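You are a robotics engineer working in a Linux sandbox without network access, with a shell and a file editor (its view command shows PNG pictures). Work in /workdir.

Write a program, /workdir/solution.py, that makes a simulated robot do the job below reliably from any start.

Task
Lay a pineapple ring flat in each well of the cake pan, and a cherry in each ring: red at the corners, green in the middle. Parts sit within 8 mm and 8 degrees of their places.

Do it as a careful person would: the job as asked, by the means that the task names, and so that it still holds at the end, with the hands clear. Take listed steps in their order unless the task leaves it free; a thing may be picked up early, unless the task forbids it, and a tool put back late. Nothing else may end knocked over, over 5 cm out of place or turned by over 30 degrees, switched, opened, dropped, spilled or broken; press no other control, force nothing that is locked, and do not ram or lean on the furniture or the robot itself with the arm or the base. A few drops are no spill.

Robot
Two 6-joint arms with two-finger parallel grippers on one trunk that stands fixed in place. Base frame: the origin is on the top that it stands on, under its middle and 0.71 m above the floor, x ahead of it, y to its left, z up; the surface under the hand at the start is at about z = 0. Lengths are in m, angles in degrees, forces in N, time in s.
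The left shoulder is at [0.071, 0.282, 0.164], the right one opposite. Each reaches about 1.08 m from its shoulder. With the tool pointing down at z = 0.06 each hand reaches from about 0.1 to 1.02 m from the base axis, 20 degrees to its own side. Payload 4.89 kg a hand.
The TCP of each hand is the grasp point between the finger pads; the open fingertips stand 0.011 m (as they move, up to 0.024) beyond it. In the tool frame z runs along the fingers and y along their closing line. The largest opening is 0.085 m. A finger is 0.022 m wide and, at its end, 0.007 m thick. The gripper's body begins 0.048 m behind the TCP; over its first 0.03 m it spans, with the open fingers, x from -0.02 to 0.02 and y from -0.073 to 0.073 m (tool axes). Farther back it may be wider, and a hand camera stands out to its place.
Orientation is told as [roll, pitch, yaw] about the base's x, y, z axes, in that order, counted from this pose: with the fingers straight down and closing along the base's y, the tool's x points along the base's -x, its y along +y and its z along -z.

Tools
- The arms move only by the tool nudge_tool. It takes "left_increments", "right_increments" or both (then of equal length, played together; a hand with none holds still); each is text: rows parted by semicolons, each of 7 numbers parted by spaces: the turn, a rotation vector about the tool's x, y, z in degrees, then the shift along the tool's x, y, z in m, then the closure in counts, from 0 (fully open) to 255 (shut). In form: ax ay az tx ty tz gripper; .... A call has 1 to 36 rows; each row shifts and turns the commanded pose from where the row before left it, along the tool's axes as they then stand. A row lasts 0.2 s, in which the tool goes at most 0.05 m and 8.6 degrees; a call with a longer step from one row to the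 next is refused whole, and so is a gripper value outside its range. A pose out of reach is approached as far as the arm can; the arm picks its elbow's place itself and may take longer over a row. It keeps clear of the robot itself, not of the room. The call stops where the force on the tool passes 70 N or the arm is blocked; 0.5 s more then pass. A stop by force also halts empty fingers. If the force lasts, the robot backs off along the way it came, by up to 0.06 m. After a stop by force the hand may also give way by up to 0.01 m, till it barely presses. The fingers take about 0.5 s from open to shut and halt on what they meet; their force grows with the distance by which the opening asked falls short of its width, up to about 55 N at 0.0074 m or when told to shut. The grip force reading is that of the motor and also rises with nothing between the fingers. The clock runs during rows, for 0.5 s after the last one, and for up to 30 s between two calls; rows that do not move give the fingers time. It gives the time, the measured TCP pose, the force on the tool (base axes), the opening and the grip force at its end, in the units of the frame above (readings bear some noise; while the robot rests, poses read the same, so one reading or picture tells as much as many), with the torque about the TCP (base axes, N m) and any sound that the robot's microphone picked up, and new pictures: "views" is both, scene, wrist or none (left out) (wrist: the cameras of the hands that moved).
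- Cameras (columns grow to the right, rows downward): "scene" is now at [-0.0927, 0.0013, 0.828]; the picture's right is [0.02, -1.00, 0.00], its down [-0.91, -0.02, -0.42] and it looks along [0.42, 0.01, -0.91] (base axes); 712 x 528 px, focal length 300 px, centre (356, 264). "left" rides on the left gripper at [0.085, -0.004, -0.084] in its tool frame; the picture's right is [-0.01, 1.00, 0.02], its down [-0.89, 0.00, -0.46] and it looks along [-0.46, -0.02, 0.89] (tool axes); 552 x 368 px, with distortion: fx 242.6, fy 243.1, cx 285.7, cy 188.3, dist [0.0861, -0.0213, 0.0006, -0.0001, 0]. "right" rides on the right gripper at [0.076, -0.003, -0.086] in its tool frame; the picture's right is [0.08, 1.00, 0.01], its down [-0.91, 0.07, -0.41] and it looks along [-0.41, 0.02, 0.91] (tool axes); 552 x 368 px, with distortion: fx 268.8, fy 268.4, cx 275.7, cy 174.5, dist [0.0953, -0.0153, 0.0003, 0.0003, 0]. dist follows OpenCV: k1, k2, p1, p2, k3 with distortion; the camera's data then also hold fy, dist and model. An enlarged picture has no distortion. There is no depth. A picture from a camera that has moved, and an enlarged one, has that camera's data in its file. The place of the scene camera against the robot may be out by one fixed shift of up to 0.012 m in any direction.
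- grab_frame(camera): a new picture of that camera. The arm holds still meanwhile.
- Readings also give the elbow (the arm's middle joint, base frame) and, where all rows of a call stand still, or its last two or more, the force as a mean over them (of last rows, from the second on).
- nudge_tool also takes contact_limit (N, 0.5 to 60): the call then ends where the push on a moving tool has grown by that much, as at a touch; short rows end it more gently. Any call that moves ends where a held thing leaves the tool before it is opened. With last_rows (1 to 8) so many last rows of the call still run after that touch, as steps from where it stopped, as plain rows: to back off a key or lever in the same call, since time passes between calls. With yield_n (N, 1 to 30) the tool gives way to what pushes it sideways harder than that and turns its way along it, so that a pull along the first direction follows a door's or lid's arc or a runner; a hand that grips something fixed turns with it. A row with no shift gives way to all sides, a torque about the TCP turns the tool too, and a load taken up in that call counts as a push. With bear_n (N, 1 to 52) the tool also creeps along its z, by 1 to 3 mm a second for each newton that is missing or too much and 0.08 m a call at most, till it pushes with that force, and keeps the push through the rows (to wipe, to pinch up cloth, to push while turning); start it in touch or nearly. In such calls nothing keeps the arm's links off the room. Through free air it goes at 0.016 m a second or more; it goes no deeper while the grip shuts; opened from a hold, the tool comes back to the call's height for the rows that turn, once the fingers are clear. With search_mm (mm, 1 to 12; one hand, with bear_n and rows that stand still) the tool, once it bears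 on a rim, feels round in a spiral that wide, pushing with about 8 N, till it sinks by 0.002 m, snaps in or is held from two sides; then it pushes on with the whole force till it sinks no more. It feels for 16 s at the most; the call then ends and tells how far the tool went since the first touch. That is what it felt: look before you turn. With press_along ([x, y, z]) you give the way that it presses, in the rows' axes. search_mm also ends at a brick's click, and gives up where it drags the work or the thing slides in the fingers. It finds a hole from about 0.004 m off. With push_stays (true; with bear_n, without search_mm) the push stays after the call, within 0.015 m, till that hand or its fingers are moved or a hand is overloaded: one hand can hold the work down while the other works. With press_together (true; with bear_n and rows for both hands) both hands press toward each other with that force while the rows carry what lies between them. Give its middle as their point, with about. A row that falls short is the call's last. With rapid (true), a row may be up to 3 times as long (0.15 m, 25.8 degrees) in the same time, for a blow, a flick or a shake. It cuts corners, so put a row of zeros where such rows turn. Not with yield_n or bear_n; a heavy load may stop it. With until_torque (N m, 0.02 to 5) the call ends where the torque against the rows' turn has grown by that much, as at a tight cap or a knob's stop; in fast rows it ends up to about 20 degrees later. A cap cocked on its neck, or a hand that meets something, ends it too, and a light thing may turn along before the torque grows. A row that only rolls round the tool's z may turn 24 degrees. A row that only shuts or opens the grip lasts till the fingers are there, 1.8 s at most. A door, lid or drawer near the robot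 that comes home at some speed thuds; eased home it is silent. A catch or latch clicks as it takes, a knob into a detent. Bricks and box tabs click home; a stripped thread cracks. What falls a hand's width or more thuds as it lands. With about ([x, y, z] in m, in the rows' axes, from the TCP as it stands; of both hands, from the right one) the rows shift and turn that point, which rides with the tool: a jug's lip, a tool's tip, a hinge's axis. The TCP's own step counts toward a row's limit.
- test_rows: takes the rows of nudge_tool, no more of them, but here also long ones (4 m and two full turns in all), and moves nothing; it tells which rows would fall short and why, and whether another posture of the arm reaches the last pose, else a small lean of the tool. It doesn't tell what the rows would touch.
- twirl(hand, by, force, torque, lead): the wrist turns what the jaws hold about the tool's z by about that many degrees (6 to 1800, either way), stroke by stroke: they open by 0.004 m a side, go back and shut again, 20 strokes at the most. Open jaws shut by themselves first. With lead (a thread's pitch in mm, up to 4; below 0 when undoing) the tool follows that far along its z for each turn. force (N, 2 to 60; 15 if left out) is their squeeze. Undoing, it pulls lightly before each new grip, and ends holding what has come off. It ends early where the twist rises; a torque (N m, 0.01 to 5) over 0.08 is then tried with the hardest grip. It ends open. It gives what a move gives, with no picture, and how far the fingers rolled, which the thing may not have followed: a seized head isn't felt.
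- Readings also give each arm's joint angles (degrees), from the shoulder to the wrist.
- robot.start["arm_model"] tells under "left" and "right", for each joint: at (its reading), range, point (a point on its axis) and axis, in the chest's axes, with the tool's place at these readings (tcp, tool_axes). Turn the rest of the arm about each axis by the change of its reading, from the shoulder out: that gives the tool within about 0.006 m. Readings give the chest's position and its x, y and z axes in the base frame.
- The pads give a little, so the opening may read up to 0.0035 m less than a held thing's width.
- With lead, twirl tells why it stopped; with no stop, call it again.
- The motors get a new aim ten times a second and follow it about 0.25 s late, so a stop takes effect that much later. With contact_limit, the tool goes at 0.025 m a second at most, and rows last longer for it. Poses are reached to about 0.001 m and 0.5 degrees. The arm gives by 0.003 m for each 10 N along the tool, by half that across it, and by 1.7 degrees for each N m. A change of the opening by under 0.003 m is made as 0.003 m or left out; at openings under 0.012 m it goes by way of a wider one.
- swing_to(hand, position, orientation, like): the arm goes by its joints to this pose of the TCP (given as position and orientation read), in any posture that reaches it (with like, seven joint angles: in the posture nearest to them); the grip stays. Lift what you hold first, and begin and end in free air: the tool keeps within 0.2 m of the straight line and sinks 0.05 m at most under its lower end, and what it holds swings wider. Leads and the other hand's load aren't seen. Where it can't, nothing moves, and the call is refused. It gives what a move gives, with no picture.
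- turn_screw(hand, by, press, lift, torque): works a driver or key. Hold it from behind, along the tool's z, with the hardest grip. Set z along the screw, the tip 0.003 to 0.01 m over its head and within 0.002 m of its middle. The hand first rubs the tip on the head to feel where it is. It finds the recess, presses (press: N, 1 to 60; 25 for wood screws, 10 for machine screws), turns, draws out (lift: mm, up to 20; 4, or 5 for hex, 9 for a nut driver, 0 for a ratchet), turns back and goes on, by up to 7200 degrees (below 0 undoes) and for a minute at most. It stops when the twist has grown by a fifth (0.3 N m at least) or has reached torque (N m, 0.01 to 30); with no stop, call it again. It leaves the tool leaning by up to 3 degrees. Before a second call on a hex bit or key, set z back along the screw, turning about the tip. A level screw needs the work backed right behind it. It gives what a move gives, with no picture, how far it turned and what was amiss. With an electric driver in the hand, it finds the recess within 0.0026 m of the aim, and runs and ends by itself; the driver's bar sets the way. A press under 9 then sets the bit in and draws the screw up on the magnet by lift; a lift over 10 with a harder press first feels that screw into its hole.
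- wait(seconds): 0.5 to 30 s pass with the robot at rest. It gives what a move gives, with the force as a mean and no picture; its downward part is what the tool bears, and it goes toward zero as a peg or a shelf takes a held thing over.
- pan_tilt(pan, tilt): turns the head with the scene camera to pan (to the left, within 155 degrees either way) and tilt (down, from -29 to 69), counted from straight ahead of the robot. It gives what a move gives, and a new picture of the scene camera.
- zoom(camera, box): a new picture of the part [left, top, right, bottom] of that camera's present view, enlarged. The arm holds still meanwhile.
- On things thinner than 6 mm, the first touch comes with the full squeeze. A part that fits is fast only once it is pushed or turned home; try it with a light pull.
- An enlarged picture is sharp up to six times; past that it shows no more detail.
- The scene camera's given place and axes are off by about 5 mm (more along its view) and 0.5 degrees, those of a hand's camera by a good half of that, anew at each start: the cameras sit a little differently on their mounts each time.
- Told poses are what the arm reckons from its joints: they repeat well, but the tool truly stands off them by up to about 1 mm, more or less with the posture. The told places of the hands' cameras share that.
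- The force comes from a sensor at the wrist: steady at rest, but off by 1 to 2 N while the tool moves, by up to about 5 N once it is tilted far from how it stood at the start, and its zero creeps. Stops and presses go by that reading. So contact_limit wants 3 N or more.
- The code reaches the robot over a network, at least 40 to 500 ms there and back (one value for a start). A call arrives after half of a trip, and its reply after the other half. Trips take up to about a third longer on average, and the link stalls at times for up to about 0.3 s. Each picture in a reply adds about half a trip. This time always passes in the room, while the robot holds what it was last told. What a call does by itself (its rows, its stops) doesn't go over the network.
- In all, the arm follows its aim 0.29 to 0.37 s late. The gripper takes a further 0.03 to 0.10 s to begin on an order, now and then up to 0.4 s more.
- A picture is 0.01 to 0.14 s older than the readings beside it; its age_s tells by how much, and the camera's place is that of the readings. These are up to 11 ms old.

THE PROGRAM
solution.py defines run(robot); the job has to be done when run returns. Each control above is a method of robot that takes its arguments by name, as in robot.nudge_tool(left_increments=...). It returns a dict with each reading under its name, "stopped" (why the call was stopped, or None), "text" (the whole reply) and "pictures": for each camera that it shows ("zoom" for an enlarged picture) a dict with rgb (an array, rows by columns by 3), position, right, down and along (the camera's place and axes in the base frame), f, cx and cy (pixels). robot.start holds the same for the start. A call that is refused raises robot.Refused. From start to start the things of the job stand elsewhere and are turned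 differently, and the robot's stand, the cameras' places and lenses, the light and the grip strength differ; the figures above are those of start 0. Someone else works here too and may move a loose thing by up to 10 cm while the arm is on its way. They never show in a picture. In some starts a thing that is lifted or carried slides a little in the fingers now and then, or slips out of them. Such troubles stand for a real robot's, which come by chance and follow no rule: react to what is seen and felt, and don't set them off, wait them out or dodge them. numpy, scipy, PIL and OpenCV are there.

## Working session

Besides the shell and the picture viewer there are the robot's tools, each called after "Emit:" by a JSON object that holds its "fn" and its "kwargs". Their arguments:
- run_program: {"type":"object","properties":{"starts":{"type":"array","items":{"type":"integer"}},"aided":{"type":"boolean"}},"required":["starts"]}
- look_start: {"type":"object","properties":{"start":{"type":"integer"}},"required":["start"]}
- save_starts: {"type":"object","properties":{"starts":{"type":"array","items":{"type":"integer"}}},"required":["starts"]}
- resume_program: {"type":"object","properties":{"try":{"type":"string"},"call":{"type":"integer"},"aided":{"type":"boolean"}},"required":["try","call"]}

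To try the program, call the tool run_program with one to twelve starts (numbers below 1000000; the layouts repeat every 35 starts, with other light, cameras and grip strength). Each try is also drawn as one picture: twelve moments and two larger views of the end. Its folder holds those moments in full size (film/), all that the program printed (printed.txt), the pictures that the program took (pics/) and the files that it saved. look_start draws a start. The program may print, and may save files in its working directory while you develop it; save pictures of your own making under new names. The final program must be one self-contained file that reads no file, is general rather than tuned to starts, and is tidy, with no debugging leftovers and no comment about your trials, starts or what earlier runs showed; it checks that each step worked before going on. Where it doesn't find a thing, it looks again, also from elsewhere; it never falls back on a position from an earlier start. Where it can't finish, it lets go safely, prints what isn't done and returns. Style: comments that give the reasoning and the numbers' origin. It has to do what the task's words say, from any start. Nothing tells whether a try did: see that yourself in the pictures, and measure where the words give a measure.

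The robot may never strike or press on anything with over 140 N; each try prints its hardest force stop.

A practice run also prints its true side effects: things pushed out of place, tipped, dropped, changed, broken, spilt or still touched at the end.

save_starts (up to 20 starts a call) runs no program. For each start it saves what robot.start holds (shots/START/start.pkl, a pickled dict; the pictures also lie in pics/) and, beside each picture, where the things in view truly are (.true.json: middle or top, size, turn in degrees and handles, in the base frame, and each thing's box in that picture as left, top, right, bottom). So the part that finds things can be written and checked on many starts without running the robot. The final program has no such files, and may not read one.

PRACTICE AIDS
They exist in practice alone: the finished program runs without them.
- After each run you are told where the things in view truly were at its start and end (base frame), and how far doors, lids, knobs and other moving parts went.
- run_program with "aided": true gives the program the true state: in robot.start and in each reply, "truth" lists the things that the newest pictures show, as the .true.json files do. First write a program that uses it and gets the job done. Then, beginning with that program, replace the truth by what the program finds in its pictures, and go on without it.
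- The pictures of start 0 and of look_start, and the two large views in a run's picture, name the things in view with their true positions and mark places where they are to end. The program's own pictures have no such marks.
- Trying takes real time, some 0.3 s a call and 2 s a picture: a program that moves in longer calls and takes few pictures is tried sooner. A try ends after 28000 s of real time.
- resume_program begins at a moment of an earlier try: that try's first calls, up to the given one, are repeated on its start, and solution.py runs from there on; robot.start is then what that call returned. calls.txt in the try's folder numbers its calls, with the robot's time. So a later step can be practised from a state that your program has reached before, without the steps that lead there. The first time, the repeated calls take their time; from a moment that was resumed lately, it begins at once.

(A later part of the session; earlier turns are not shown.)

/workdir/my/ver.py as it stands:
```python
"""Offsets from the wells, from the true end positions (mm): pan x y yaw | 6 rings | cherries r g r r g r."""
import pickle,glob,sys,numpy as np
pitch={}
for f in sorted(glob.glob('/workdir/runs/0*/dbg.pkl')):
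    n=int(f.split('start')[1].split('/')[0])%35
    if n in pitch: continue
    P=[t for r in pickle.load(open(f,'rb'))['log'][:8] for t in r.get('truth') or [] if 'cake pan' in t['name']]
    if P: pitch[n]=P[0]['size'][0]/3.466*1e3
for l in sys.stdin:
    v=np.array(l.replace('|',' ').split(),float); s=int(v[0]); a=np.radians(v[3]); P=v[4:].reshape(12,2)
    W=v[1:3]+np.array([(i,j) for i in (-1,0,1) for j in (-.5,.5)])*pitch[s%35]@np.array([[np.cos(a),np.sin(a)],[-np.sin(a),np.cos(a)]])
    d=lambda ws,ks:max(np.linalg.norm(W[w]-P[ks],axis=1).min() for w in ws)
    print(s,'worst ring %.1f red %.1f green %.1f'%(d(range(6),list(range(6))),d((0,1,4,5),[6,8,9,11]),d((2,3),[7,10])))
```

```bash
cd /workdir && sed -n 520,960p solution.py
```

```text
        """How much more of a cherry's colour lies just inside its outline than just outside (up to 1)."""
        rim = self.outline(view)[1] - self.place
        pixels = view.project(self.place + np.array([0.8 * rim, 1.2 * rim]))
        inside, outside = np.clip(2 * tint(view.colours(pixels), self.kind), 0, 1).mean(1)
        return inside - outside


def disc_mean(image, shown, inner, outer):
    """Mean of what is in view between two radii (in cells) round each spot, and the share in view."""
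    size = int(outer) + 1
    distance = np.hypot(*np.mgrid[-size:size + 1, -size:size + 1])
    band = ((distance >= inner) & (distance <= outer)).astype(np.float32)
    total, share = (cv2.filter2D(a.astype(np.float32), -1, band / band.sum(), borderType=cv2.BORDER_CONSTANT)
                    for a in (image * shown, shown))
    return total / np.maximum(share, 0.3), share


def search_parts(view, like, low, high, pan=None):
    """All parts of the kind, size and level of like that one picture shows in this area."""
    cell = 0.0015
    spots = level_grid(low, high, cell)
    z, radius = like.place[2] + like.is_ring * like.height / 2, like.radius / cell
    image, shown = view.from_above(spots, z)
    colour = np.clip(tint(np.exp(image) - 10, like.kind), 0, 0.7) / 0.7
    if like.is_ring:
        # Some tables are as yellow as a ring, so shape leads and colour only has to agree.
        sizes = like.radius * np.array([0.95, 1, 1.05])
        outer, inner = (circle_evidence(view, spots, z, sizes * share) for share in (1, HOLE))
        score = np.max([np.minimum(a[0], b[0]) + 0.5 * np.maximum(a[0], b[0]) for a, b in zip(outer, inner)], 0)
        score *= np.clip(disc_mean(colour, shown, 0.55 * radius, 0.85 * radius)[0] * 3, 0, 1)
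        least = 0.45
    else:
        score = disc_mean(colour, shown, 0, radius)[0] - disc_mean(colour, shown, 1.5 * radius, 2.1 * radius)[0]
        least = 0.2  # glare from the steel tray can wash out two thirds of the colour
    parts = []
    for index in peaks(score, least, 2 * int(radius) + 1)[:24]:
        part = like.moved_to([*spots[tuple(index)], like.place[2]]).fitted([view], pan, radius=0.001)
        alone = all(apart(part.place, other.place) > like.radius for other in parts)
        if alone and part.support > 0.45 and abs(part.radius / like.radius - 1) < 0.2:
            parts.append(part)
    return parts


def is_real(part, views, pan):
    """A part printed on the leaflet may fit two pictures by chance, but the others show no colour there."""
    colour = np.median([part.tint_in(view) for view in views
                        if view.shows(view.project(part.place)) and not pan.hides(view, part.place[None])[0]] or [0])
    if part.is_ring:  # glare may take its colour or blur its edges
        return part.support > 0.7 or (part.support > 0.45 and colour > 0.42)
    return part.support > 0.6 and colour > 0.3


def gather_parts(views, like, low, high, pan):
    """The parts that two or more pictures agree on, lying anywhere from the table up to the pan's top."""
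    sightings = [(view, part) for view in views for part in search_parts(view, like, low, high, pan)]
    heights = like.place[2] + np.arange(-0.01, 0.042, 0.002)[:, None]
    parts = []
    while len(sightings) > 1:
        rays = np.array([view.position + (part.place - view.position) * (heights - view.position[2])
                         / (part.place[2] - view.position[2]) for view, part in sightings])
        misses = apart(rays[:, None], rays[None])
        votes = np.exp(-(misses / 0.004) ** 2).sum(1)
        best, level = np.unravel_index(votes.argmax(), votes.shape)
        agree = misses[best, :, level] < 0.006
        witnesses = [view for (view, _), agrees in zip(sightings, agree) if agrees]
        sightings = [sighting for sighting, agrees in zip(sightings, agree) if not agrees]
        if len(witnesses) < 2:
            break
        flat, tilted = (like.moved_to(rays[best, level]).fitted(witnesses, pan, z=0.005, radius=0.0003, tilt=tilt)
                        for tilt in (0, 10))
        part = tilted if tilted.support > flat.support + 0.1 else flat
        alone = all(np.linalg.norm(part.place - other.place) > 0.7 * like.height for _, other in parts)
        if alone and abs(part.radius / like.radius - 1) < 0.15 and is_real(part, views, pan):
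            parts.append((len(witnesses) * part.support, part))
    return [part for _, part in sorted(parts, key=lambda pair: -pair[0])]


def gather_fallen(views, like, known, low, high, pan):
    """Further rings, that lean on something or barely show: colour proposes them and their edges decide."""
    images = []
    for view in views:
        image = np.clip(tint(view.image, "ring"), 0, 2)
        for ring in known:
            cv2.fillConvexPoly(image, view.hull(ring.outline(view)[1]), np.nan)
        images.append(np.where(view.clear, image, np.nan))

    def colour(ring, share, count=10):
        """For the ring moved to each spot, the tint at this share of its radius, where two pictures show it."""
        points = spots[:, None] + ring.place + circle(0, share * ring.radius, count)[0] @ ring.axes.T
        seen = np.sort([view.pick(image, view.project(points)) for view, image in zip(views, images)], 0)
        return np.nan_to_num(seen[:2].mean(0)).mean(1)

    spots = level_grid(low, high, 0.005).reshape(-1, 2) @ np.eye(2, 3)
    middling = like.moved_to(UP * (like.top + 0.005))
    spots = spots[np.argsort(0.7 * colour(middling, 1.8) - colour(middling, 0.6))[:600]]
    # A ring's lowest edge rests on the table, a floor or another ring.
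    guesses = [Part("ring", [0, 0, like.foot + z + like.radius * np.sin(tilt) + like.height / 2 * np.cos(tilt),
                             like.radius, like.height, *axis[:2]])
               for tilt, count in ((0, 1), (0.45, 8), (0.8, 12), (1.15, 12))
               for axis in circle(0, tilt, count)[0] for z in (-0.004, 0.002, 0.01)]
    scores = np.array([colour(ring, 0.8) - 0.7 * colour(ring, 1.3) - 0.3 * colour(ring, 0, 1) for ring in guesses])
    rings = []
    while len(rings) < 5 and scores.max() > 0.45:
        close = apart(spots, spots[scores.max(0).argmax()]) < like.radius
        starts = np.transpose(np.unravel_index(np.argsort(-scores * close, None)[:12:3], scores.shape))
        witnesses = [view for view in views if view.shows(view.project(spots[close].mean(0)))] or views
        fits = [guesses[k].moved_to(guesses[k].place + spots[at]).fitted(witnesses, pan, z=0.005, tilt=15)
                for k, at in starts]
        rings.append(max(fits, key=lambda ring: ring.support))
        scores[:, close] = 0
    return sorted((ring for ring in rings if ring.support > 0.62), key=lambda ring: -ring.support)


def table_edges(views, z):
    """The table's right, back and left edge, each as an outward direction and a distance from the origin.

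    They are the straight lines, square to each other, along which the colour changes for the longest way.
    """
    cell = 0.004
    spots = level_grid((-0.15, -0.95), (1.0, 0.95), cell)
    change, seen = np.zeros((3, *spots.shape[:2])), np.zeros(spots.shape[:2])
    for view in views:
        image, shown = view.from_above(spots, z)
        # Mostly hue, since shadows and grain change the brightness.
        image = cv2.GaussianBlur(image - 0.75 * image.mean(2, keepdims=True), (0, 0), 1.5)
        dx, dy = np.gradient(image, axis=(0, 1))
        tensor = np.array([(dx * dx).sum(2), (dx * dy).sum(2), (dy * dy).sum(2)])
        change += shown * tensor / (tensor[0] + tensor[2] + 0.015 ** 2)
        seen += shown

    def best_line(heading, distances, lengths):
        normal, along = turned([[1, 0], [0, 1]], heading)
        line = distances[:, None, None] * normal + lengths[:, None] * along
        cells = np.moveaxis((line - spots[0, 0]) / cell, -1, 0)
        c, s = np.cos(np.radians(2 * heading)), np.sin(np.radians(2 * heading))
        total, count = (ndimage.map_coordinates(a, cells, order=1).sum(1)
                        for a in (c * (change[0] - change[2]) + 2 * s * change[1], seen))
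        score = total / (count + len(lengths))
        return score.max(), normal, distances[score.argmax()]

    # The arms stand on the table, 0.42 m to each side.
    sideways, ahead, depth = np.arange(0.43, 0.85, 0.003), np.arange(0.55, 0.95, 0.003), np.arange(-0.05, 0.65, cell)
    options = [[best_line(yaw - 90, sideways, depth), best_line(yaw, ahead, np.arange(-0.55, 0.55, cell)),
                best_line(yaw + 90, sideways, -depth)] for yaw in np.arange(-25, 25.1, 0.5)]
    return [line[1:] for line in max(options, key=lambda lines: sum(line[0] for line in lines))]


def tall_points(views):
    """Points on things that stand over 5 cm high, by matching pictures of one camera level by level."""
    levels = np.r_[np.arange(-0.015, 0.14, 0.005), np.arange(0.14, 0.30, 0.003)]
    found = []

    def mean(image):
        return cv2.blur(image, (7, 7))

    for view in views:
        pixels = np.stack(np.meshgrid(*(np.arange(0, n, 2.0) for n in view.clear.shape[::-1])), -1)
        flat = cv2.undistortPoints(((pixels - view.middle) / view.focal).reshape(-1, 1, 2), np.eye(3), view.lens)
        rays = (np.c_[flat[:, 0], np.ones(len(flat))] @ view.axes).reshape(*pixels.shape[:2], 3).astype(np.float32)
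        rays /= np.minimum(rays[..., 2:], -0.2)
        own = np.log(view.colours(pixels).sum(2) + 30)
        own_spread = mean(own * own) - mean(own) ** 2
        likeness = np.zeros((len(levels), *own.shape), np.float32)
        witnesses = np.zeros_like(likeness)
        for (k, z), other in itertools.product(enumerate(levels), views):
            if other is not view:
                there = other.project(view.position + rays * (z - view.position[2]))
                shown = mean(other.shows(there).astype(np.float32)) > 0.99
                its = np.log(other.colours(there).sum(2) + 30)
                together = mean(own * its) - mean(own) * mean(its)
                likeness[k] += shown * 2 * together / (own_spread + mean(its * its) - mean(its) ** 2 + 0.03 ** 2)
                witnesses[k] += shown
        likeness /= np.maximum(witnesses, 1.3)
        height = levels[likeness.argmax(0)]
        low = levels < 0.05
        sure = (likeness.max(0) > 0.72) & (likeness.max(0) > likeness[low].max(0) + 0.2) & (witnesses[low].min(0) > 0)
        sure &= mean(view.shows(pixels).astype(np.float32)) > 0.99
        found.append((view.position + rays * (height[..., None] - view.position[2]))[sure])
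    return found


# ------------------------------------------------------------------------------------------- planning

# Balls that cover a hand, as (x, y, z, radius) in the tool's axes: fingers, knuckles, camera, then
# the gripper's body up to the wrist.
HAND_BALLS = np.array([(0, -0.035, -0.015, 0.018), (0, 0.035, -0.015, 0.018), (0, -0.05, -0.06, 0.024),
                       (0, 0.05, -0.06, 0.024), (0.082, 0, -0.095, 0.03), (0, 0, -0.1, 0.042),
                       (0, 0, -0.15, 0.042), (0, 0, -0.2, 0.042), (0, 0, -0.27, 0.05)])
RADII = np.r_[HAND_BALLS[:, 3], 0.05, 0.045, 0.06, 0.06]  # with both ends of the wrist's and the elbow's barrel
PARKED = (0.46, 0.22, 0.55, 0, 0)  # the idle hand waits above the working one's wrist


def mirrored(pose, arm):
    """A pose of the left hand, as it applies to this arm."""
    return np.multiply(pose, [1, arm.side, 1, arm.side, 1])


def shortfall(clearance, wanted):
    """A cost: 0 with the wanted clearance, 1 at a touch, and more beyond."""
    return np.maximum(1 - clearance / wanted, 0) ** 2


def from_segment(points, start, end):
    """For each pose, the distances of its points from its segment."""
    points, line = points - start[:, None], (end - start)[:, None]
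    share = np.clip((points * line).sum(2) / (line * line).sum(2), 0, 1)
    return np.linalg.norm(points - share[..., None] * line, axis=2)


def posture(arm, poses):
    """For each pose: the middles of the balls that cover the arm, its heading, its shoulder and its stretch."""
    axes = frames(poses)
    hand = poses[:, None, :3] + HAND_BALLS[:, :3] @ axes.transpose(0, 2, 1)
    centre = poses[:, :3] - HAND * axes[..., 2] - arm.base
    swing = np.arcsin(SIDE_OFFSET / np.maximum(apart(centre, UP), SIDE_OFFSET))
    heading = np.arctan2(centre[:, 1], centre[:, 0]) + arm.side * swing
    ahead = np.c_[np.cos(heading), np.sin(heading), 0 * heading]
    inward = arm.side * np.cross(ahead, UP)
    link = arm.side * np.cross(inward, axes[..., 2])
    wrist = centre - WRIST_LINK * link / np.linalg.norm(link, axis=1, keepdims=True)
    reach = (wrist * ahead).sum(1)
    stretch = np.hypot(reach, wrist[:, 2])
    bend = (UPPER_ARM ** 2 + stretch ** 2 - FOREARM ** 2) / (2 * UPPER_ARM * stretch)
    rise = (np.arctan2(wrist[:, 2], reach) + np.arccos(np.clip(bend, -1, 1)))[:, None]
    elbow = UPPER_ARM * (np.cos(rise) * ahead + np.sin(rise) * UP)
    joints = np.stack([wrist, wrist - 0.147 * inward, elbow + 0.027 * inward, elbow + 0.147 * inward], 1)
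    return np.concatenate([hand, arm.base + joints], 1), np.degrees(heading), arm.base + 0.138 * inward, stretch


def pad_point(part, aside, lean):
    """Where the part's middle lies in the hand, when it is taken this far aside from the pads' middle.

    A ring's side is round, so the pads reach half way from its middle to its foot. A cherry topples if it
    falls more than 2 mm, and the fingers do not fit into a ring: it is taken just a ring's height over its foot.
    Much higher it is squeezed out, so a leaning pad's low corner is only half made up for.
    """
    aside, lean = np.broadcast_arrays(aside, np.radians(lean))
    edge = np.stack([aside, 0 * aside, 0 * aside + tip_reach(2 * part.radius)], -1)
    if part.is_ring:
        return edge - UP * part.height / 4
    hanging = (RING_HEIGHT / CHERRY_HEIGHT - 0.5) * part.height + (PAD_HALF + aside) * np.sin(lean) / 2
    return edge + hanging[..., None] * np.stack([-np.sin(lean), 0 * lean, np.cos(lean)], -1)


def around(pose, margin):
    return [np.add(pose, [x, y, 0, 0, 0]) for x, y in ((margin, 0), (0, margin), (-margin, 0), (0, -margin), (0, 0))]


def pose_for(place, in_hand, attitude):
    """The pose with this yaw and lean that brings a point of the hand to a place."""
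    attitude = np.asarray(attitude, float)
    pose = np.concatenate([np.zeros((*attitude.shape[:-1], 3)), attitude], -1)
    pose[..., :3] = place - (frames(pose) @ in_hand[..., None])[..., 0]
    return pose


class Room:
    """What the arms have to keep off: the walls round the table, the things on it, and the robot itself."""

    CELL, LOW, HIGH = 0.01, (-0.3, -1.0), (1.2, 1.0)

    def __init__(self, arms, edges, tall):
        self.arms, self.edges = arms, edges
        self.spots = level_grid(self.LOW, self.HIGH, self.CELL)
        # Tops are seldom matched, so what shows above 5 cm is taken as a jar of 13 cm, and what shows
        # above a jar as high as the leaflet, 30 cm. Two pictures must agree, as single ones have specks.
        self.taken = {}
        for seen_above, height in ((0.05, 0.13), (0.145, 0.3)):
            marks = [self.marked(points[points[:, 2] >= seen_above]) for points in tall]
            witnesses = sum(ndimage.maximum_filter(mark, 3).astype(int) for mark in marks)
            self.taken[height] = np.any(marks, 0) & (witnesses >= 2)
        self.to_things, self.to_work = {}, None

    def marked(self, points):
        lines = self.spots[:, 0, 0], self.spots[0, :, 1]
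        edges = [np.r_[line, line[-1] + self.CELL] - self.CELL / 2 for line in lines]
        return np.histogram2d(points[:, 0], points[:, 1], edges)[0] >= 2

    def note_work(self, pan, parts):
        """Nothing tall stands on the pan or among the parts; nearer than 0.2 m only the robot itself was seen."""
        work = pan.outside(self.spots) < 0.015
        for part in parts:
            work |= apart(self.spots, part.place) < part.radius + 0.03
        self.to_work = ndimage.distance_transform_edt(~work) * self.CELL
        for height, taken in self.taken.items():
            taken = taken & ~work & (self.spots[..., 0] > 0.2)
            taken[-1, -1] = True
            self.to_things[height] = (ndimage.distance_transform_edt(~taken) - 0.5) * self.CELL

    def cost(self, arm, poses):
        """How crowded the arm is in each pose: under about 1 it has room, from about 10 on it touches."""
        balls, heading, shoulder, stretch = posture(arm, poses)
        other = self.arms[arm is self.arms[0]]
        other_balls, _, other_shoulder, _ = posture(other, mirrored(PARKED, other)[None])
        hand, size, z = balls[:, :len(HAND_BALLS)], HAND_BALLS[:, 3], balls[..., 2]

        # The robot keeps its hands this far from its upper arms, their feet and the head's post, and it
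        # cannot fold an arm tighter than this (measured with test_rows, which has the last word).
        own = [from_segment(hand, shoulder, balls[:, -1]) - 0.097,
               from_segment(hand, other_shoulder, other_balls[:, -1]) - 0.097, apart(hand, UP) - 0.03]
        own += [from_segment(hand, foot[None] * [1, 1, 0], foot[None]) - 0.085 for foot in (arm.base, other.base)]
        cost = 10 * shortfall((np.array(own) - size).min((0, 2)), 0.015)
        folded = np.min([stretch - 0.155, 0.8 - stretch, apart(hand[:, -1], arm.base) - 0.19], 0)
        cost += 10 * shortfall(folded, 0.015)
        cost += 10 * shortfall(170 - np.abs(poses[:, 3] - heading), 20)
        between = np.linalg.norm(balls[:, :, None] - other_balls, axis=3) - RADII[:, None] - RADII
        cost += 10 * shortfall(between.min((1, 2)), 0.06)

        # Walls stand right at the table's right and back edge; at its left there is only a counter.
        for (normal, distance), height in zip(self.edges, (np.inf, np.inf, 0.25)):
            clearance = np.maximum(distance - balls[..., :2] @ normal, z - height) - RADII
            cost += 10 * shortfall(clearance.min(1), 0.04)

        cells = np.moveaxis((balls[..., :2] - self.LOW) / self.CELL, -1, 0)
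        unknown = ndimage.map_coordinates(self.to_work, cells, order=1, mode="nearest")
        for height, to_things in self.to_things.items():
            aside = ndimage.map_coordinates(to_things, cells, order=1, mode="nearest")
            cost += 10 * shortfall((np.hypot(aside, np.maximum(z - height, 0)) - RADII).min(1), 0.04)
            # Glass may have been missed, so the hand's low parts had better stay over the work.
            cost += 5 * (unknown * (z - RADII < height)).max(1) * (1 if height < 0.2 else 0.3)
        return cost

    def ways(self, arm, start, goal):
        """Ways from one pose to another, the freest, lowest and shortest first, each with its cost."""
        ways = []
        detours = ((0, 0), (0.07, 0), (0.14, 0), (-0.07, 0), (0, 0.07), (0, -0.07))
        for level, detour, turn in itertools.product((0, 0.18, 0.35), detours, (0.5, 0, 1)):
            up, over = (raised(pose, max(level - pose[2], 0)) for pose in (start, goal))
            middle = np.r_[(up[:3] + over[:3]) / 2 + (*detour, 0), up[3:] + turn * (over[3:] - up[3:])]
            ways.append([start, up, middle, over, goal])
        ways = np.array(ways)
        legs = np.diff(ways, axis=1)
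        samples = ways[:, :-1, None] + legs[:, :, None] * np.linspace(0, 1, 8)[1:, None]
        crowding = self.cost(arm, samples.reshape(-1, 5)).reshape(len(ways), -1)
        length = np.maximum(np.linalg.norm(legs[..., :3], axis=2), np.linalg.norm(legs[..., 3:], axis=2) / 1000).sum(1)
        cost = crowding.max(1) + crowding.mean(1) + 4 * length
        return [(ways[k, 1:], crowding[k].max()) for k in np.argsort(cost, kind="stable")]

    def free_way(self, arm, start, goal, before=(), after=()):
        """The best way that the robot confirms, when it comes between the given poses; or None."""
        ways = self.ways(arm, start, goal)
        bearable = [way for way, crowding in ways if crowding < max(6, ways[0][1] + 1)]
        # Neighbours in the ranking fail alike, so the trials are spread over it.
        for rank in (0, 1, 3, 7, 15, 30):
            if rank < len(bearable) and arm.can_follow([*before, *bearable[rank], *after]):
                return bearable[rank]
        return None


def finger_room(poses, opening, others, pan):
    """For each pose, the gap between the fingertips and the nearest other part or the pan."""
    tip = tip_reach(opening)
    # A finger is about 4 mm thicker 15 mm above its tip.
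    corners = np.array([(x, side * (opening / 2 + y), tip - up) for x in (-PAD_HALF, 0, PAD_HALF) for side in (-1, 1)
                        for y, up in ((0, 0), (PAD_THICK, 0), (PAD_THICK + 0.004, 0.015))])
    points = poses[:, None, :3] + corners @ frames(poses).transpose(0, 2, 1)
    gaps = [np.maximum(apart(points, part.place) - part.radius, points[..., 2] - part.top) for part in others]
    return np.min(gaps + [pan.gap(points)], axis=(0, 2))


def fit_fingers(part, attitudes, others, pan):
    """For each attitude, the best way for the fingers round a part: its cost, the part's place in the hand,
    and how much wider than the part they come down.
    """
    # A leaning pad takes the part nearer to its low corner, so that this corner stays off what lies below.
    lean = attitudes[:, 1]
    usual = np.interp(lean, (0, 10, 20), (0, -0.003, -0.006) if part.is_ring else (0, -0.006, -0.008))
    choices = np.array(list(itertools.product((0, -0.003, -0.006, -0.008, 0.004, 0.008), (0.01, 0.0045))))
    costs = []
    for aside, clearance in choices:
        poses = pose_for(part.place, pad_point(part, aside, lean), attitudes)
        room = finger_room(poses, 2 * part.radius + clearance, others, pan)
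        too_low = np.maximum(aside - usual, 0) * np.sin(np.radians(lean))
        unusual = 200 * np.abs(aside - usual) + 3000 * too_low + (clearance < 0.01)
        costs.append(6 * np.sqrt(shortfall(room, 0.005)) + unusual)
    aside, clearance = choices[np.argmin(costs, 0)].T
    # A tilted ring is taken across its level diameter.
    slope = np.abs(np.cross(frames(poses)[..., 1], np.r_[part.values[5:], 0])[:, 2]) * (part.tilt > 8)
    return np.min(costs, 0) + 20 * slope, pad_point(part, aside, lean), clearance


# -------------------------------------------------------------------------------------------- the job

KINDS = ("ring", "red", "green")  # in the leaflet's order
NAMES = {"ring": "pineapple ring", "red": "red cherry", "green": "green cherry"}
WELLS_FOR = {"ring": range(6), "red": (0, 1, 4, 5), "green": (2, 3)}
TABLE_AREA = (-0.1, -0.72), (0.8, 0.72)
# Poses of the left hand; the right one mirrors them. They are above everything on the table, well inside
# its edges, and between them the hand cameras see all of it at least twice. The last looks back at the robot.
LOOKOUTS = [(0.47, 0.26, 0.35, 0, 0), (0.47, 0.16, 0.35, 0, 0), (0.4, 0.21, 0.35, 0, 0),
            (0.32, 0.16, 0.38, 0, 35), (0.32, 0.26, 0.38, 0, 35), (0.4, 0.24, 0.35, -150, 0)]
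# A part travels this far over its tray and over the pan's top: clear of both, with no long way to fall.
HOVER, ABOVE_PAN = 0.047, 0.025
CLEAR = 0.09  # with the TCP this high, the fingertips pass over a ring that leans on the pan
POKING = 0.004  # the opening for touching things with the fingertips
TRIES = 5  # at one spot
Grasp = namedtuple("Grasp", "arm approach in_hand clearance laying")


def near(place, reach):
    return place[:2] - reach, place[:2] + reach


def cheapest(options):
    return min(options, key=lambda option: option[0])


class Load:
    """A part between the fingers: where it was taken, and its place and tilt in the tool's axes."""

    def __init__(self, arm, part):
        self.arm, self.origin = arm, arm.pose.copy()
        self.note(part)
        self.in_hand[1] = 0  # closing has centred it

    def note(self, part):
        self.part, axes = part, self.arm.measured_axes()
        self.in_hand, self.tilt = (part.place - self.arm.read("position")) @ axes, np.r_[part.values[5:], 0] @ axes

    def check(self, view):
        """See how the part now sits, and blank it out. One picture tells a ring's height, but not a cherry's."""
        values = [*view.tcp + view.tool @ self.in_hand, *self.part.values[3:5], *(view.tool @ self.tilt)[:2]]
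        expected = Part(self.part.kind, values)
        # Edges behind it can be stronger than its own. So the search for a ring only widens if it is not
        # where it was, and a cherry that has slid along the pads is found by its colour.
        if expected.is_ring:
            seen = expected.fitted([view], z=0.001, tilt=4, reaches=(3, 2))
            if seen.support <= 0.65:
                seen = expected.fitted([view], z=0.001, tilt=4, reaches=(12, 6, 3, 2))
        else:
            places = expected.place + np.linspace(-0.008, 0.008, 17)[:, None] * view.tool[:, 0]
            slid = max(map(expected.moved_to, places), key=lambda cherry: cherry.stands_out(view))
            if slid.stands_out(view) > expected.stands_out(view) + 0.12:
                expected = slid
            seen = expected.fitted([view], reaches=(3, 2))
        # In shadow a cherry's outline fades, but its colour is still stronger than that of the sugar behind it.
        vivid = not seen.is_ring and seen.tint_in(view) > self.arm.sugar_tint + 0.3
        if self.arm.read("grasp_force") < 1 and not vivid and (seen.support < 0.35 or seen.tint_in(view) < 0.25):
            raise Trouble(f"a {NAMES[seen.kind]} slipped out")
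        between_pads = abs((seen.place - view.tcp) @ view.tool[:, 1]) < 0.0015
        self.note(seen if seen.support > 0.55 and between_pads else expected)
```

```bash
cd /workdir && sed -n 960,1435p solution.py
```

```text
        self.note(seen if seen.support > 0.55 and between_pads else expected)
        outline = self.part.outline(view)[1]
        view.hide(outline + 0.002 * (outline - self.part.place) / self.part.radius)


class Job:
    def __init__(self, robot):
        self.robot = robot
        self.arms = [Arm(robot, "left"), Arm(robot, "right")]
        self.room = self.pan = None
        self.depth = 0.0295  # of a well; measured once the parts are found
        self.tray_heights = []  # as the fingertips felt them
        self.parts = []
        self.tried = []  # the place of each part that a hand set out for
        self.approaches = []  # the poses from which hands came down on parts
        self.failed_lifts = 0  # in a row; each makes the next grip a little deeper and firmer
        self.load = None
        self.surveys = 0

    # ---- what is where

    def sample(self, kind, over=(0, 0)):
        """A part of this kit lying on a tray or on a well's floor, which are equally high."""
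        radius, height = (RING, RING_HEIGHT) if kind == "ring" else (CHERRY, CHERRY_HEIGHT)
        height *= self.depth
        return Part(kind, [*over[:2], self.pan.top - self.depth + height / 2, radius * self.pan.pitch, height])

    def seat_of(self, part):
        """The well in which this part lies as the task asks, with a margin for the cameras; or None.

        A ring only starts up the sloping wall 6 mm from the middle, so one that is this near and low lies flat.
        """
        well = self.pan.well_at(part.place)
        if well not in WELLS_FOR[part.kind] or apart(part.place, self.pan.wells[well]) > 0.0055:
            return None
        return well if part.place[2] < self.sample(part.kind).place[2] + 0.006 else None

    def of_kind(self, kind):
        return [part for part in self.parts if part.kind == kind]

    def seated(self, kind):
        """The parts of this kind that are in place, by their wells."""
        seats = {self.seat_of(part): part for part in self.of_kind(kind)}
        return {well: part for well, part in seats.items() if well is not None}

    def open_wells(self, kind):
        return [well for well in WELLS_FOR[kind] if well not in self.seated(kind)]

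    def tries_at(self, place):
        return sum(apart(place, earlier) < 0.015 for earlier in self.tried)

    def view(self, arm):
        if arm.name not in arm.reply["pictures"]:
            arm.move([], look=True)
        return View(arm.reply["pictures"][arm.name], arm)

    def look_over_table(self):
        """Pictures of the whole table; each survey takes them from slightly different places."""
        shift = np.r_[0.025 * turned([1, 0], 110 * self.surveys) * (self.surveys > 0), 0, 0, 0]
        self.surveys += 1
        views = []
        for pose in LOOKOUTS:
            ways = [[raised(arm.pose, max(0.35 - arm.pose[2], 0)), mirrored(pose + shift, arm)] for arm in self.arms]
            move_together(self.arms, ways, "wrist")
            views += [self.view(arm) for arm in self.arms]
        move_together(self.arms, [[mirrored(PARKED, arm)] for arm in self.arms])
        return views

    def look_over_pan(self, arm, pan):
        """Close pictures of the pan from four sides."""
        views = []
        for z, yaw in ((0.17, -130), (0.17, -40), (0.17, 50), (0.1, 0)):
            spots = pan.centre[:2] + level_grid((-0.08, -0.08), (0.081, 0.081), 0.02).reshape(-1, 2)
            poses = np.c_[spots, np.tile([z, yaw * arm.side, 0], (len(spots), 1))]
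            self.go(arm, poses[np.argmin(self.room.cost(arm, poses) + 10 * apart(spots, pan.centre))], look=True)
            views.append(self.view(arm))
        return views

    def survey(self):
        """Find the pan and the parts; the first time also the room, and how the hand cameras sit."""
        views = self.look_over_table()
        # The pan is about 3 cm high, and its wells lie 8 to 12 cm apart.
        pan = search_pan(views[::2], (0.02, -0.42), (0.65, 0.42), 0.028, np.arange(0.078, 0.117, 0.003))
        if pan:
            pan, support = pan.fitted(views[::2], [0.01, 0.01, 0.02, 3, 0.005, 0.003])
        if not pan or support < 0.35:
            raise Trouble("the pan was not found")
        edges = self.room.edges if self.room else table_edges(views, 0)
        # The last two pictures show things from behind, so they cannot be matched with the others.
        self.room = Room(self.arms, edges, tall_points(views[:-2:2]) + tall_points(views[1:-2:2]))
        self.room.note_work(pan, [])
        if self.pan:
            self.pan = Pan([*pan.centre[:2], self.pan.top, pan.yaw, *self.pan.values[4:]])
            self.inspect_pan()
        else:
            self.pan = Pan(np.mean([self.calibrate_camera(arm, pan).values for arm in self.arms[::-1]], 0))
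            for view in views:
                view.correct(view.arm.mount_error)
        self.take_stock(views)

    def calibrate_camera(self, arm, pan):
        """Learn how this hand's camera sits; a light touch between four wells gives its height. Returns the pan."""
        views = self.look_over_pan(arm, pan)
        error, pan, support = calibrate(views, pan)
        if support < 0.45:
            raise Trouble(f"the {arm.name} camera's pictures of the pan do not agree")
        pose = cheapest(self.poke_at(arm, wells.mean(0)) for wells in (pan.wells[:4], pan.wells[2:]))[2]
        self.go(arm, raised(pose, 0.02), opening=POKING)
        top = arm.touch_down(raised(pose, -0.016))
        arm.follow([raised(pose, 0.06)], stride=0.015, look=True)
        after = self.view(arm)
        after.correct(error)
        if top is None or pan.fitted([after], [0.003, 0.003, 0, 1, 0, 0])[1] < 0.45:
            raise Trouble("the pan is not where it was")
        arm.mount_error = error + np.r_[views[0].told_axes @ UP * (top - pan.top), 0, 0, 0]
        floors = [Part("red", [*well - self.depth * UP, 0.01, 0]) for well in pan.wells]
        arm.sugar_tint = max(np.median([floor.tint_in(view) for floor in floors for view in views]), 0)
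        return Pan([*pan.centre[:2], top, *pan.values[3:]])

    def take_stock(self, views):
        """Add the parts that lie beside or on the pan: the clear ones, then rings that lean, then the doubtful ones."""
        found = [part for kind in KINDS for part in gather_parts(views, self.sample(kind), *TABLE_AREA, self.pan)
                 if self.pan.well_at(part.place) is None
                 and abs(part.foot - self.pan.top + self.depth * (self.pan.outside(part.place) > 0)) < 0.016]
        self.add(part for part in found if part.support > 0.65)
        if self.parts and not self.tried:
            self.depth = float(np.clip(self.pan.top - np.median([part.foot for part in self.parts]), 0.023, 0.036))
        self.room.note_work(self.pan, self.parts)
        if len(rings := self.of_kind("ring")) < 6:
            visited = np.array([*self.pan.wells, *self.tried, *(ring.place for ring in rings)])[:, :2]
            area = visited.min(0) - 0.12, visited.max(0) + 0.12
            self.add(gather_fallen(views, self.sample("ring"), rings, *area, self.pan))
        self.add(found)

    def add(self, parts):
        """Note these parts in their order until the kit is complete, except those that were given up."""
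        for part in parts:
            known = self.of_kind(part.kind)
            new = all(np.linalg.norm(part.place - other.place) > 0.01 for other in known)
            if new and len(known) < len(WELLS_FOR[part.kind]) and self.tries_at(part.place) < TRIES:
                self.parts.append(part)

    def inspect_pan(self):
        """Forget all parts, and note those that close pictures show in and on the pan."""
        views = self.look_over_pan(self.arms[int(self.pan.centre[1] > 0)], self.pan)
        self.parts = []
        self.follow_pan(views)
        area, floor = near(self.pan.centre, 0.23), self.pan.top - self.depth
        # The sugar in an empty well can pass for a tilted ring, but only for one that reaches through the floor.
        found = [part for kind in KINDS for part in gather_parts(views, self.sample(kind), *area, self.pan)
                 if self.pan.outside(part.place) < 0.01 and part.support > 0.55 and part.foot > floor - 0.006]
        self.parts = [part for part in found if part.is_ring]
        in_holes = [cherry for ring in self.seated("ring").values() if (cherry := self.cherry_in(ring, views))]
        holes = [ring.place for ring in self.seated("ring").values()]
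        self.parts += in_holes + [part for part in found
                                  if not part.is_ring and all(apart(part.place, hole) > 0.009 for hole in holes)]

    def cherry_in(self, ring, views):
        """The cherry in this ring's hole, or None. Its outline merges with the hole's, so colour decides."""
        for kind, least in (("red", views[0].arm.sugar_tint + 0.25), ("green", 0.3)):
            cherry = self.sample(kind, ring.place)
            tints = [cherry.tint_in(view) for view in views if cherry.outline(view, self.pan)[3].mean() > 0.7]
            if tints and np.percentile(tints, 35) > least:
                return cherry
        return None

    def follow_pan(self, views):
        """Bring the pan's place up to date, with what lies in it."""
        pan, support = self.pan.fitted(views, [0.005, 0.005, 0, 2, 0, 0], (8, 4, 2))
        if support < 0.45:
            raise Trouble("the pan is not where it was")
        for k, part in enumerate(self.parts):
            if self.pan.outside(part.place) < 0:
                carried = pan.centre[:2] + turned((part.place - self.pan.centre)[:2], pan.yaw - self.pan.yaw)
                self.parts[k] = Part(part.kind, [*carried, *part.values[2:]], part.support)
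        self.pan = pan
        return support

    def find_again(self, part, view):
        """The part as this picture shows it, if it still lies about where it did."""
        found = search_parts(view, part, *near(part.place, 2.2 * part.radius + 0.015), self.pan)
        guesses = [part] + [part.moved_to(other.place) for other in found if apart(other.place, part.place) < 0.012]
        if part.tilt > 8:
            guesses.append(part.fitted([view], self.pan, z=0.002, tilt=5, reaches=(12, 8, 5)))
        seen = max((guess.fitted([view], self.pan, radius=0.0005) for guess in guesses), key=lambda fit: fit.support)
        # Glare can whiten a wet ring, so a clear outline is enough for one.
        if seen.support < 0.45 or (seen.tint_in(view) < 0.15 and not (seen.is_ring and seen.support > 0.8)):
            raise Trouble(f"a {NAMES[part.kind]} is not where it was")
        return seen

    # ---- moving

    def way_to(self, arm, goal):
        """A free way to a pose, after the other arm has made room."""
        if goal[2] < PARKED[2]:
            self.park(self.arms[arm is self.arms[0]])
        way = self.room.free_way(arm, arm.pose, goal)
        if way is None:
            raise Trouble(f"the {arm.name} arm has no free way")
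        return way

    def go(self, arm, goal, **options):
        arm.follow(self.way_to(arm, goal), **options)

    def park(self, arm):
        if np.linalg.norm(arm.pose[:3] - mirrored(PARKED, arm)[:3]) > 0.01:
            self.go(arm, mirrored(PARKED, arm), opening=WIDEST)

    def poke_at(self, arm, place):
        """The freest pose in which the fingertips, nearly shut, are at a place, as (cost, arm, pose)."""
        attitudes = np.array(list(itertools.product(range(-180, 181, 15), (0, 10, 20, 30))))
        poses = pose_for(place, UP * tip_reach(POKING), attitudes)
        poses[:, 2] += PAD_HALF * np.sin(np.radians(attitudes[:, 1]))
        cost = self.room.cost(arm, poses) + (attitudes[:, 1] / 15) ** 2 + np.abs(attitudes[:, 0] - arm.pose[3]) / 1000
        return cost.min(), arm, poses[cost.argmin()]

    def plan(self, part, well):
        """Choose the arm, its attitude for taking the part and its yaw for laying it down.

        The lean stays the same throughout, so that the part stays level. It is needed close to an arm's foot.
        """
        yaws, leans = np.arange(-180, 181, 15.0), np.arange(0, 51, 10.0)
        attitudes = np.array([(yaw, lean) for lean in leans for yaw in yaws])
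        fingers, in_hand, clearances = fit_fingers(part, attitudes, [p for p in self.parts if p is not part], self.pan)
        takes, lays = (pose_for(place, in_hand, attitudes) for place in (part.place, self.pan.wells[well]))
        # Glare or a rim would spoil a second try from the same side as well.
        for earlier in self.approaches:
            fingers += 3 * (apart(earlier, takes) < 0.015) * np.exp(-((attitudes[:, 0] - earlier[3]) / 40) ** 2)
        options = []
        for arm in self.arms:
            take, lay = (np.maximum(self.room.cost(arm, poses), self.room.cost(arm, raised(poses, up)))
                         for poses, up in ((takes, HOVER), (lays, ABOVE_PAN)))
            take += fingers - fingers.min() + (attitudes[:, 1] / 20) ** 2 + np.abs(attitudes[:, 0] - arm.pose[3]) / 1000
            turn = np.abs(yaws[:, None] - yaws) / 500
            total = take.reshape(len(leans), -1, 1) + lay.reshape(len(leans), 1, -1) + turn
            for k, costs in enumerate(total.reshape(len(attitudes), -1) + 3 * (arm.side * part.place[1] < 0)):
                options.append((costs.min(), arm, k, yaws[np.argsort(costs)[[0, 2]]]))
        options = sorted((option for option in options if option[0] < 30), key=lambda option: option[0])
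        # The close looks will shift the poses by some millimetres, so there should be room round them.
        for margin, (_, arm, k, laying_yaws) in itertools.product((0.008, 0.002), options[:4] + options[4:40:3]):
            self.park(self.arms[arm is self.arms[0]])
            hover = raised(takes[k], HOVER)
            approach = self.room.free_way(arm, arm.pose, hover, after=around(hover, margin) + around(takes[k], margin))
            for yaw in laying_yaws if approach is not None else ():
                lay = pose_for(self.pan.wells[well], in_hand[k], (yaw, hover[4]))
                if self.room.free_way(arm, hover, raised(lay, ABOVE_PAN), approach, around(lay, margin)) is not None:
                    return Grasp(arm, approach, in_hand[k], clearances[k], lay[3:])
        raise Trouble(f"a {NAMES[part.kind]} is out of reach")

    # ---- handling

    def grip(self, arm, part, pose, clearance):
        """Close little by little until the pads just bear on the part.

        Little more than a millimetre further on, a cherry can burst and a ring buckles. Empty jaws read up to 0.4 N.
        """
        width = 2 * max(self.sample(part.kind).radius, part.radius)
        spare, last, step, least = (0.0005, -0.009, 2, 1.4) if part.is_ring else (-0.0005, -0.005, 1, 1.05)
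        for _ in range(24):
            force = arm.pinch(width + spare, clearance - 0.0005)
            rise = arm.read("position")[2] - pose[2]
            # The hand can creep up by a millimetre, and pads on a cherry's shoulder would squeeze it out.
            if not part.is_ring and rise > 0.0005:
                arm.move([], opening=width + spare + clearance)
                arm.move([raised(arm.pose, min(pose[2] - arm.read("position")[2], -0.0004))])
                spare = min(spare + rise, -0.0005)  # lower down the cherry is about that much wider
            elif force > least + 0.3 * min(self.failed_lifts, 3):
                return
            elif (spare := spare - step * PER_COUNT) < last:
                break
        raise Trouble(f"the fingers got no hold on a {NAMES[part.kind]}")

    def feel_for(self, arm, part, pose):
        """Come down beside the part until the fingertips touch what it lies on. Returns it at that height."""
        touched = arm.touch_down(raised(pose, part.foot - 0.008 - lowest_tip(pose, arm.opening)))
        if touched is None or touched > part.place[2]:
            return part
        # Touches agree within 0.6 mm, except those on a tray's rim, which are higher.
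        self.tray_heights.append(touched)
        level = np.percentile(self.tray_heights, 30)
        self.depth = self.pan.top - level
        foot, height = (touched if touched < level + 0.0006 else level), self.sample(part.kind).height
        return Part(part.kind, [*part.place[:2], foot + height / 2, part.radius, height])

    def take(self, part, grasp):
        arm, attitude, on_tray = grasp.arm, grasp.approach[-1][3:], self.sample(part.kind, part.place)
        in_hand = grasp.in_hand - UP * 0.0015 * min(self.failed_lifts, 3)
        # From afar a cherry's height may be a centimetre out, so only a ring is believed to be propped up.
        propped = part.is_ring and (part.place[2] > on_tray.place[2] + 0.007 or part.tilt > 8)
        lies_low = self.pan.outside(part.place) > 0 and not propped
        self.approaches.append(grasp.approach[-1])
        arm.follow(grasp.approach, opening=2 * on_tray.radius + grasp.clearance, look=True)
        views = [self.view(arm)]
        seen = self.find_again(on_tray if lies_low else part, views[0])
        # A last look with the fingertips just over it.
        pose = pose_for(seen.place, in_hand, attitude)
        arm.follow([raised(pose, seen.top + 0.007 - lowest_tip(pose, arm.opening))], stride=0.015, look=True)
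        views.append(self.view(arm))
        seen = self.find_again(seen, views[1])
        if lies_low:
            felt = self.feel_for(arm, seen, pose_for(seen.place, in_hand, attitude))
            seen = felt.fitted(views, self.pan, radius=0.0005)
        else:
            seen = seen.fitted(views, self.pan, z=0.002, radius=0.0005)
            arm.touch_down(raised(pose_for(seen.place, in_hand, attitude), -0.001))
        pose = pose_for(seen.place, in_hand, attitude)
        pose[2] = max(pose[2], arm.read("position")[2] + 0.0005)
        arm.follow([pose], stride=0.003)
        if not part.is_ring:
            arm.settle(pose)
        try:
            self.grip(arm, seen, pose, grasp.clearance)
            self.load = Load(arm, seen)
            self.carry(raised(pose, HOVER), 0.012)
        except Trouble:
            self.failed_lifts += 1
            raise
        self.failed_lifts = 0
        self.parts.remove(part)

    def carry(self, goal, stride):
        """Move with the load, and see at the end that it came along. Returns that picture.

        So light a grip is sometimes taken for a loss, which stops the arm; the picture decides.
        """
        arm = self.load.arm
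        for _ in range(8):
            stopped = arm.move(self.way_to(arm, goal) if apart(arm.pose, goal) > 0.015 else [goal], stride, look=True)
            view = self.view(arm)
            self.load.check(view)
            if not stopped:
                return view
            if not lost_hold(stopped):
                break
        raise Trouble(stopped)

    def lay(self, well, attitude):
        """Lower the load into a well as far as the fingers fit, let go, and see how it lies."""
        load, target = self.load, self.pan.wells[well]
        arm, kind, ring, views = load.arm, load.part.kind, None, []
        droop = load.part.radius * np.sin(np.radians(load.part.tilt))
        for height, stride in ((ABOVE_PAN, 0.03), (0.012, 0.01)):
            views.append(self.carry(raised(pose_for(target, load.in_hand, attitude), height + droop), stride))
            self.follow_pan(views[-1:])
            target = self.pan.wells[well].copy()
            if kind != "ring":
                # A cherry has only 1.5 mm of play in the hole, so the ring is measured by the same camera.
                # Where the hand hides too much of it, its place in the pan is known from the last look.
                known = self.sample("ring", self.seated("ring")[well].place)
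                seen = known.fitted(views, self.pan, radius=0.0003, reaches=(3, 2))
                ring = seen if seen.support > 0.55 and apart(seen.place, known.place) < 0.0025 else known
                target[:2] = ring.place[:2]
        level = pose_for(target, load.in_hand, attitude)
        if ring:
            release = pose_for(self.sample(kind, target).place, load.in_hand, attitude)
            release[2] += max(ring.top - lowest_tip(release, arm.opening), 0)
            if arm.touch_down(raised(release, 0.006)) is None:
                arm.settle(raised(release, 0.006))
                arm.touch_down(raised(arm.pose, release[2] - arm.read("position")[2]), stride=0.0008)
        else:
            # Beside a ring the fingers fit only 6 mm into the well.
            release = raised(level, self.pan.top - 0.006 - lowest_tip(level, arm.opening))
            arm.touch_down(release)
        if arm.read("position")[2] > release[2] + (0.008 if ring else 0.005):
            raise Trouble(f"something is in the way of a {NAMES[kind]}")
        if not ring and arm.reply["stopped"]:
            arm.move([raised(arm.pose, 0.003)], stride=0.003)  # so that the fingers have room to open
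        arm.move([], opening=arm.opening + (0.007 if ring else 0.004))
        self.load = None
        arm.move([raised(arm.pose, 0.02)], stride=0.008)
        arm.follow([raised(level, 0.055)], stride=0.02, opening=0.07, look=True)
        view = self.view(arm)
        self.follow_pan([view])
        laid = self.cherry_in(ring, [view]) if ring else self.find_again(self.sample(kind, target), view)
        # The cherry will lie up to 2 mm farther out than its ring, so a ring gets half of the 8 mm allowed.
        if not ring and apart(laid.place, self.pan.wells[well]) > 0.004:
            laid = self.find_again(self.sample(kind, target), self.centre_ring(laid, well))
        if not laid or self.seat_of(laid) != well:
            raise Trouble(f"a {NAMES[kind]} did not come to lie in its place")
        self.parts.append(laid)

    def centre_ring(self, ring, well):
        """Slide a ring to its well's middle, with the fingertips resting lightly on it. Returns a picture.

        Shut, they could wedge in a large ring's hole; opened by its radius, their corners stand 4 mm beyond it.
        """
        _, arm, pose = cheapest(self.poke_at(arm, ring.place) for arm in self.arms)
        self.go(arm, raised(pose, HOVER), opening=HOLE * ring.radius, look=True)
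        view = self.view(arm)
        self.follow_pan([view])
        seen = self.find_again(ring, view)
        arm.touch_down(pose + [*(seen.place - ring.place)[:2], 0, 0, 0])
        arm.move([arm.pose + [*(self.pan.wells[well] - seen.place)[:2], 0, 0, 0]], stride=0.001, bear_n=3)
        arm.follow([raised(arm.pose, 0.08)], stride=0.01, look=True)
        return self.view(arm)

    def next_task(self, patient):
        """The next part and its well, or None.

        Of a heap the top comes first. So do far wells, so that no load passes over finished ones.
        """
        for kind in KINDS:
            wells = [well for well in self.open_wells(kind) if kind == "ring" or well in self.seated("ring")]
            loose = [part for part in self.of_kind(kind)
                     if self.seat_of(part) is None and self.tries_at(part.place) < TRIES]
            if wells and loose:
                part = min(loose, key=lambda part: self.pan.outside(part.place))
                heap = [other for other in loose if apart(other.place, part.place) < 2 * part.radius]
                part = max(heap, key=lambda other: other.place[2])
                strays = [other for other in self.parts if other is not part and self.seat_of(other) is None]
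                if free := set(wells) - {self.pan.well_at(other.place) for other in strays}:
                    source, own = np.mean([other.place for other in loose], 0), self.pan.well_at(part.place)
                    return part, max(free, key=lambda well: (well != own, apart(self.pan.wells[well], source)))
            elif wells and patient:
                raise Trouble(f"a {NAMES[kind]} is missing")
        return None

    def work(self, patient):
        while task := self.next_task(patient):
            part, well = task
            self.tried.append(part.place)
            under = self.pan.well_at(part.place)
            sunk = part.is_ring and under is not None and part.foot < self.pan.top - 0.008
            # Even a ring on top of another has to be in the middle before the fingers fit beside it.
            if sunk and (apart(part.place, self.pan.wells[under]) > 0.003 or part.tilt > 8):
                self.centre_ring(part, under)
            else:
                grasp = self.plan(part, well)
                self.take(part, grasp)
                self.lay(well, grasp.laying)
            if under is not None:
                self.survey()  # to see what lies in that well now

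    def withdraw(self):
        """Put back what is held, even if it seems to have slipped out, and take both hands up and away."""
        if load := self.load:
            self.load = None
            load.arm.move([raised(load.arm.pose, max(CLEAR - load.arm.pose[2], 0))], stride=0.012)
            for _ in range(4):
                if not lost_hold(load.arm.move(self.way_to(load.arm, raised(load.origin, HOVER)), stride=0.03)):
                    break
            load.arm.touch_down(load.origin)
        for arm in self.arms:
            if arm.pose[2] < CLEAR:
                arm.move([], opening=arm.opening + 0.005)
                arm.move([raised(arm.pose, CLEAR - arm.pose[2])], stride=0.015)
        for arm in self.arms if self.room else ():
            self.park(arm)

    def not_done(self):
        if not self.pan:
            return ["all of it"]
        return [f"{len(self.open_wells(kind))} x {NAMES[kind]}" for kind in KINDS if self.open_wells(kind)]


def run(robot):
    job = Job(robot)
    idle_rounds = 0
    while idle_rounds < 4 and job.surveys < 16:
        tries = len(job.tried)
        try:
            job.survey()
            job.work(patient=idle_rounds < 2)
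            job.inspect_pan()
            job.withdraw()
            if not job.not_done():
                print("Done: each well holds its ring and its cherry.")
                return
        except (Trouble, robot.Refused) as trouble:
            print("Looking again:", trouble)
            try:
                job.withdraw()
            except (Trouble, robot.Refused) as trouble:
                print("While taking the hands away:", trouble)
        idle_rounds = idle_rounds + 1 if len(job.tried) == tries else 0
    print("Not in place:", ", ".join(job.not_done()))
```

```bash
cd /workdir/my && python3 ver.py <<'E'
3502 219 -84 48 | 187 -55 133 -119 307 -49 196 -175 246 5 253 -111 | 307 -49 253 -112 246 6 132 -118 187 -56 196 -176
3506 311 -35 137 | 277 -72 350 -139 204 -4 418 -66 271 69 345 1 | 418 -67 346 1 271 69 349 -140 278 -73 205 -4
3507 301 1 175 | 411 44 402 -61 202 62 193 -41 308 52 297 -51 | 201 62 297 -51 193 -42 410 45 307 53 402 -60
3511 301 -110 8 | 198 -77 211 -171 294 -62 309 -157 389 -48 405 -144 | 211 -171 296 -62 198 -77 406 -143 311 -157 389 -48
3512 311 89 -92 | 362 86 253 -12 263 196 360 -16 364 191 259 90 | 365 191 362 86 360 -17 255 -13 261 89 265 196
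3515 239 -100 -147 | 342 -88 138 -114 264 -138 188 -191 292 -12 215 -63 | 292 -12 215 -63 343 -88 138 -113 264 -138 188 -190
3517 326 -76 -178 | 429 -20 432 -124 221 -28 227 -133 326 -26 331 -130 | 222 -28 330 -128 432 -123 227 -131 326 -24 429 -19
3520 266 8 -91 | 321 111 214 9 218 113 316 -98 316 8 213 -95 | 316 -98 317 8 213 -96 219 113 215 9 321 111
3521 350 -16 -99 | 313 100 296 -8 418 82 385 -130 403 -22 281 -114 | 419 82 403 -24 387 -131 282 -113 297 -8 315 100
3523 334 -85 -92 | 283 -83 381 -190 390 15 279 -186 287 18 386 -88 | 288 19 283 -82 278 -185 390 16 386 -87 381 -190
3526 236 55 96 | 273 153 189 50 178 142 292 -33 282 59 200 -44 | 178 142 188 51 200 -45 292 -33 283 58 273 153
3531 391 -71 -88 | 340 24 441 -70 438 28 444 -168 343 -73 346 -173 | 439 30 441 -70 443 -167 346 -172 343 -73 339 24
E
python3 up.py 037; cat up2.py
```

```text
3502 worst ring 3.1 red 2.6 green 2.9
3506 worst ring 1.6 red 1.7 green 2.0
3507 worst ring 3.0 red 2.7 green 1.6
3511 worst ring 2.5 red 3.6 green 3.4
3512 worst ring 2.9 red 2.9 green 2.3
3515 worst ring 2.9 red 2.4 green 1.6
3517 worst ring 4.4 red 3.6 green 2.4
3520 worst ring 2.1 red 2.9 green 1.0
3521 worst ring 3.1 red 2.9 green 0.6
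3523 worst ring 1.6 red 1.6 green 1.2
3526 worst ring 2.1 red 2.3 green 2.0
3531 worst ring 2.9 red 3.2 green 1.5
3502 0.93 [1.7 1.2 2.2 1.1 0.2 1.9]
3506 0.83 [0.5 0.7 0.6 0.4 0.4 0.5]
3507 0.85 [1.6 2.2 2.8 0.7 0.7 0.5]
3511 0.87 [1.6 0.8 1.8 0.8 1.6 0.4]
3512 0.87 [1.1 2.  1.  1.6 2.2 1.8]
3515 0.88 [2.1 2.6 1.  2.  0.6 0.5]
3517 0.83 [3.4 0.7 3.5 1.6 0.9 1.7]
3520 0.86 [1.  1.5 1.6 0.8 1.8 2.3]
3521 0.83 [1.2 0.8 1.1 0.8 1.2 1.9]
3523 0.85 [0.8 1.  1.6 1.6 1.4 2. ]
3526 0.89 [1.4 0.8 0.8 0.2 0.6 1.6]
3531 0.86 [0.5 1.8 0.7 1.5 0.7 1.6]
from lib import *
import json
def load(f):
    J=json.load(open(f[:-4]+'.json')); J=J.get('camera',J) if isinstance(J.get('camera'),dict) else J
    return View(dict(J,position=np.array(J['position']),rgb=cv2.imread(f)[...,::-1].copy()))
B=[]
for d in sys.argv[1:]:
    V=[load(f) for f in sorted(glob.glob(f'/workdir/runs/{d}/pics/*.png'))[-4:]]
    pan=search_pan(V,(0.02,-.42),(.65,.42),.028,np.arange(.078,.117,.003)); e,pan,s=calibrate(V,pan); rows=[]
    for v in V:
        ims=[]
        for w in pan.wells:
            P=w-UP*.011; g=level_grid(*near(P,.017),.0004)[:84,:84]; px=v.project(np.dstack([g,np.full(g.shape[:2],P[2])]))
            ims.append((255*(v.colours(px)/255)**.65*v.shows(px)[...,None]).astype(np.uint8))
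        rows.append(np.hstack(ims+[np.full((84,8,3),255,np.uint8)]))
    B.append(label(np.vstack(rows),d[-4:]))
cv2.imwrite('a.png',np.hstack(B)[...,::-1])
```

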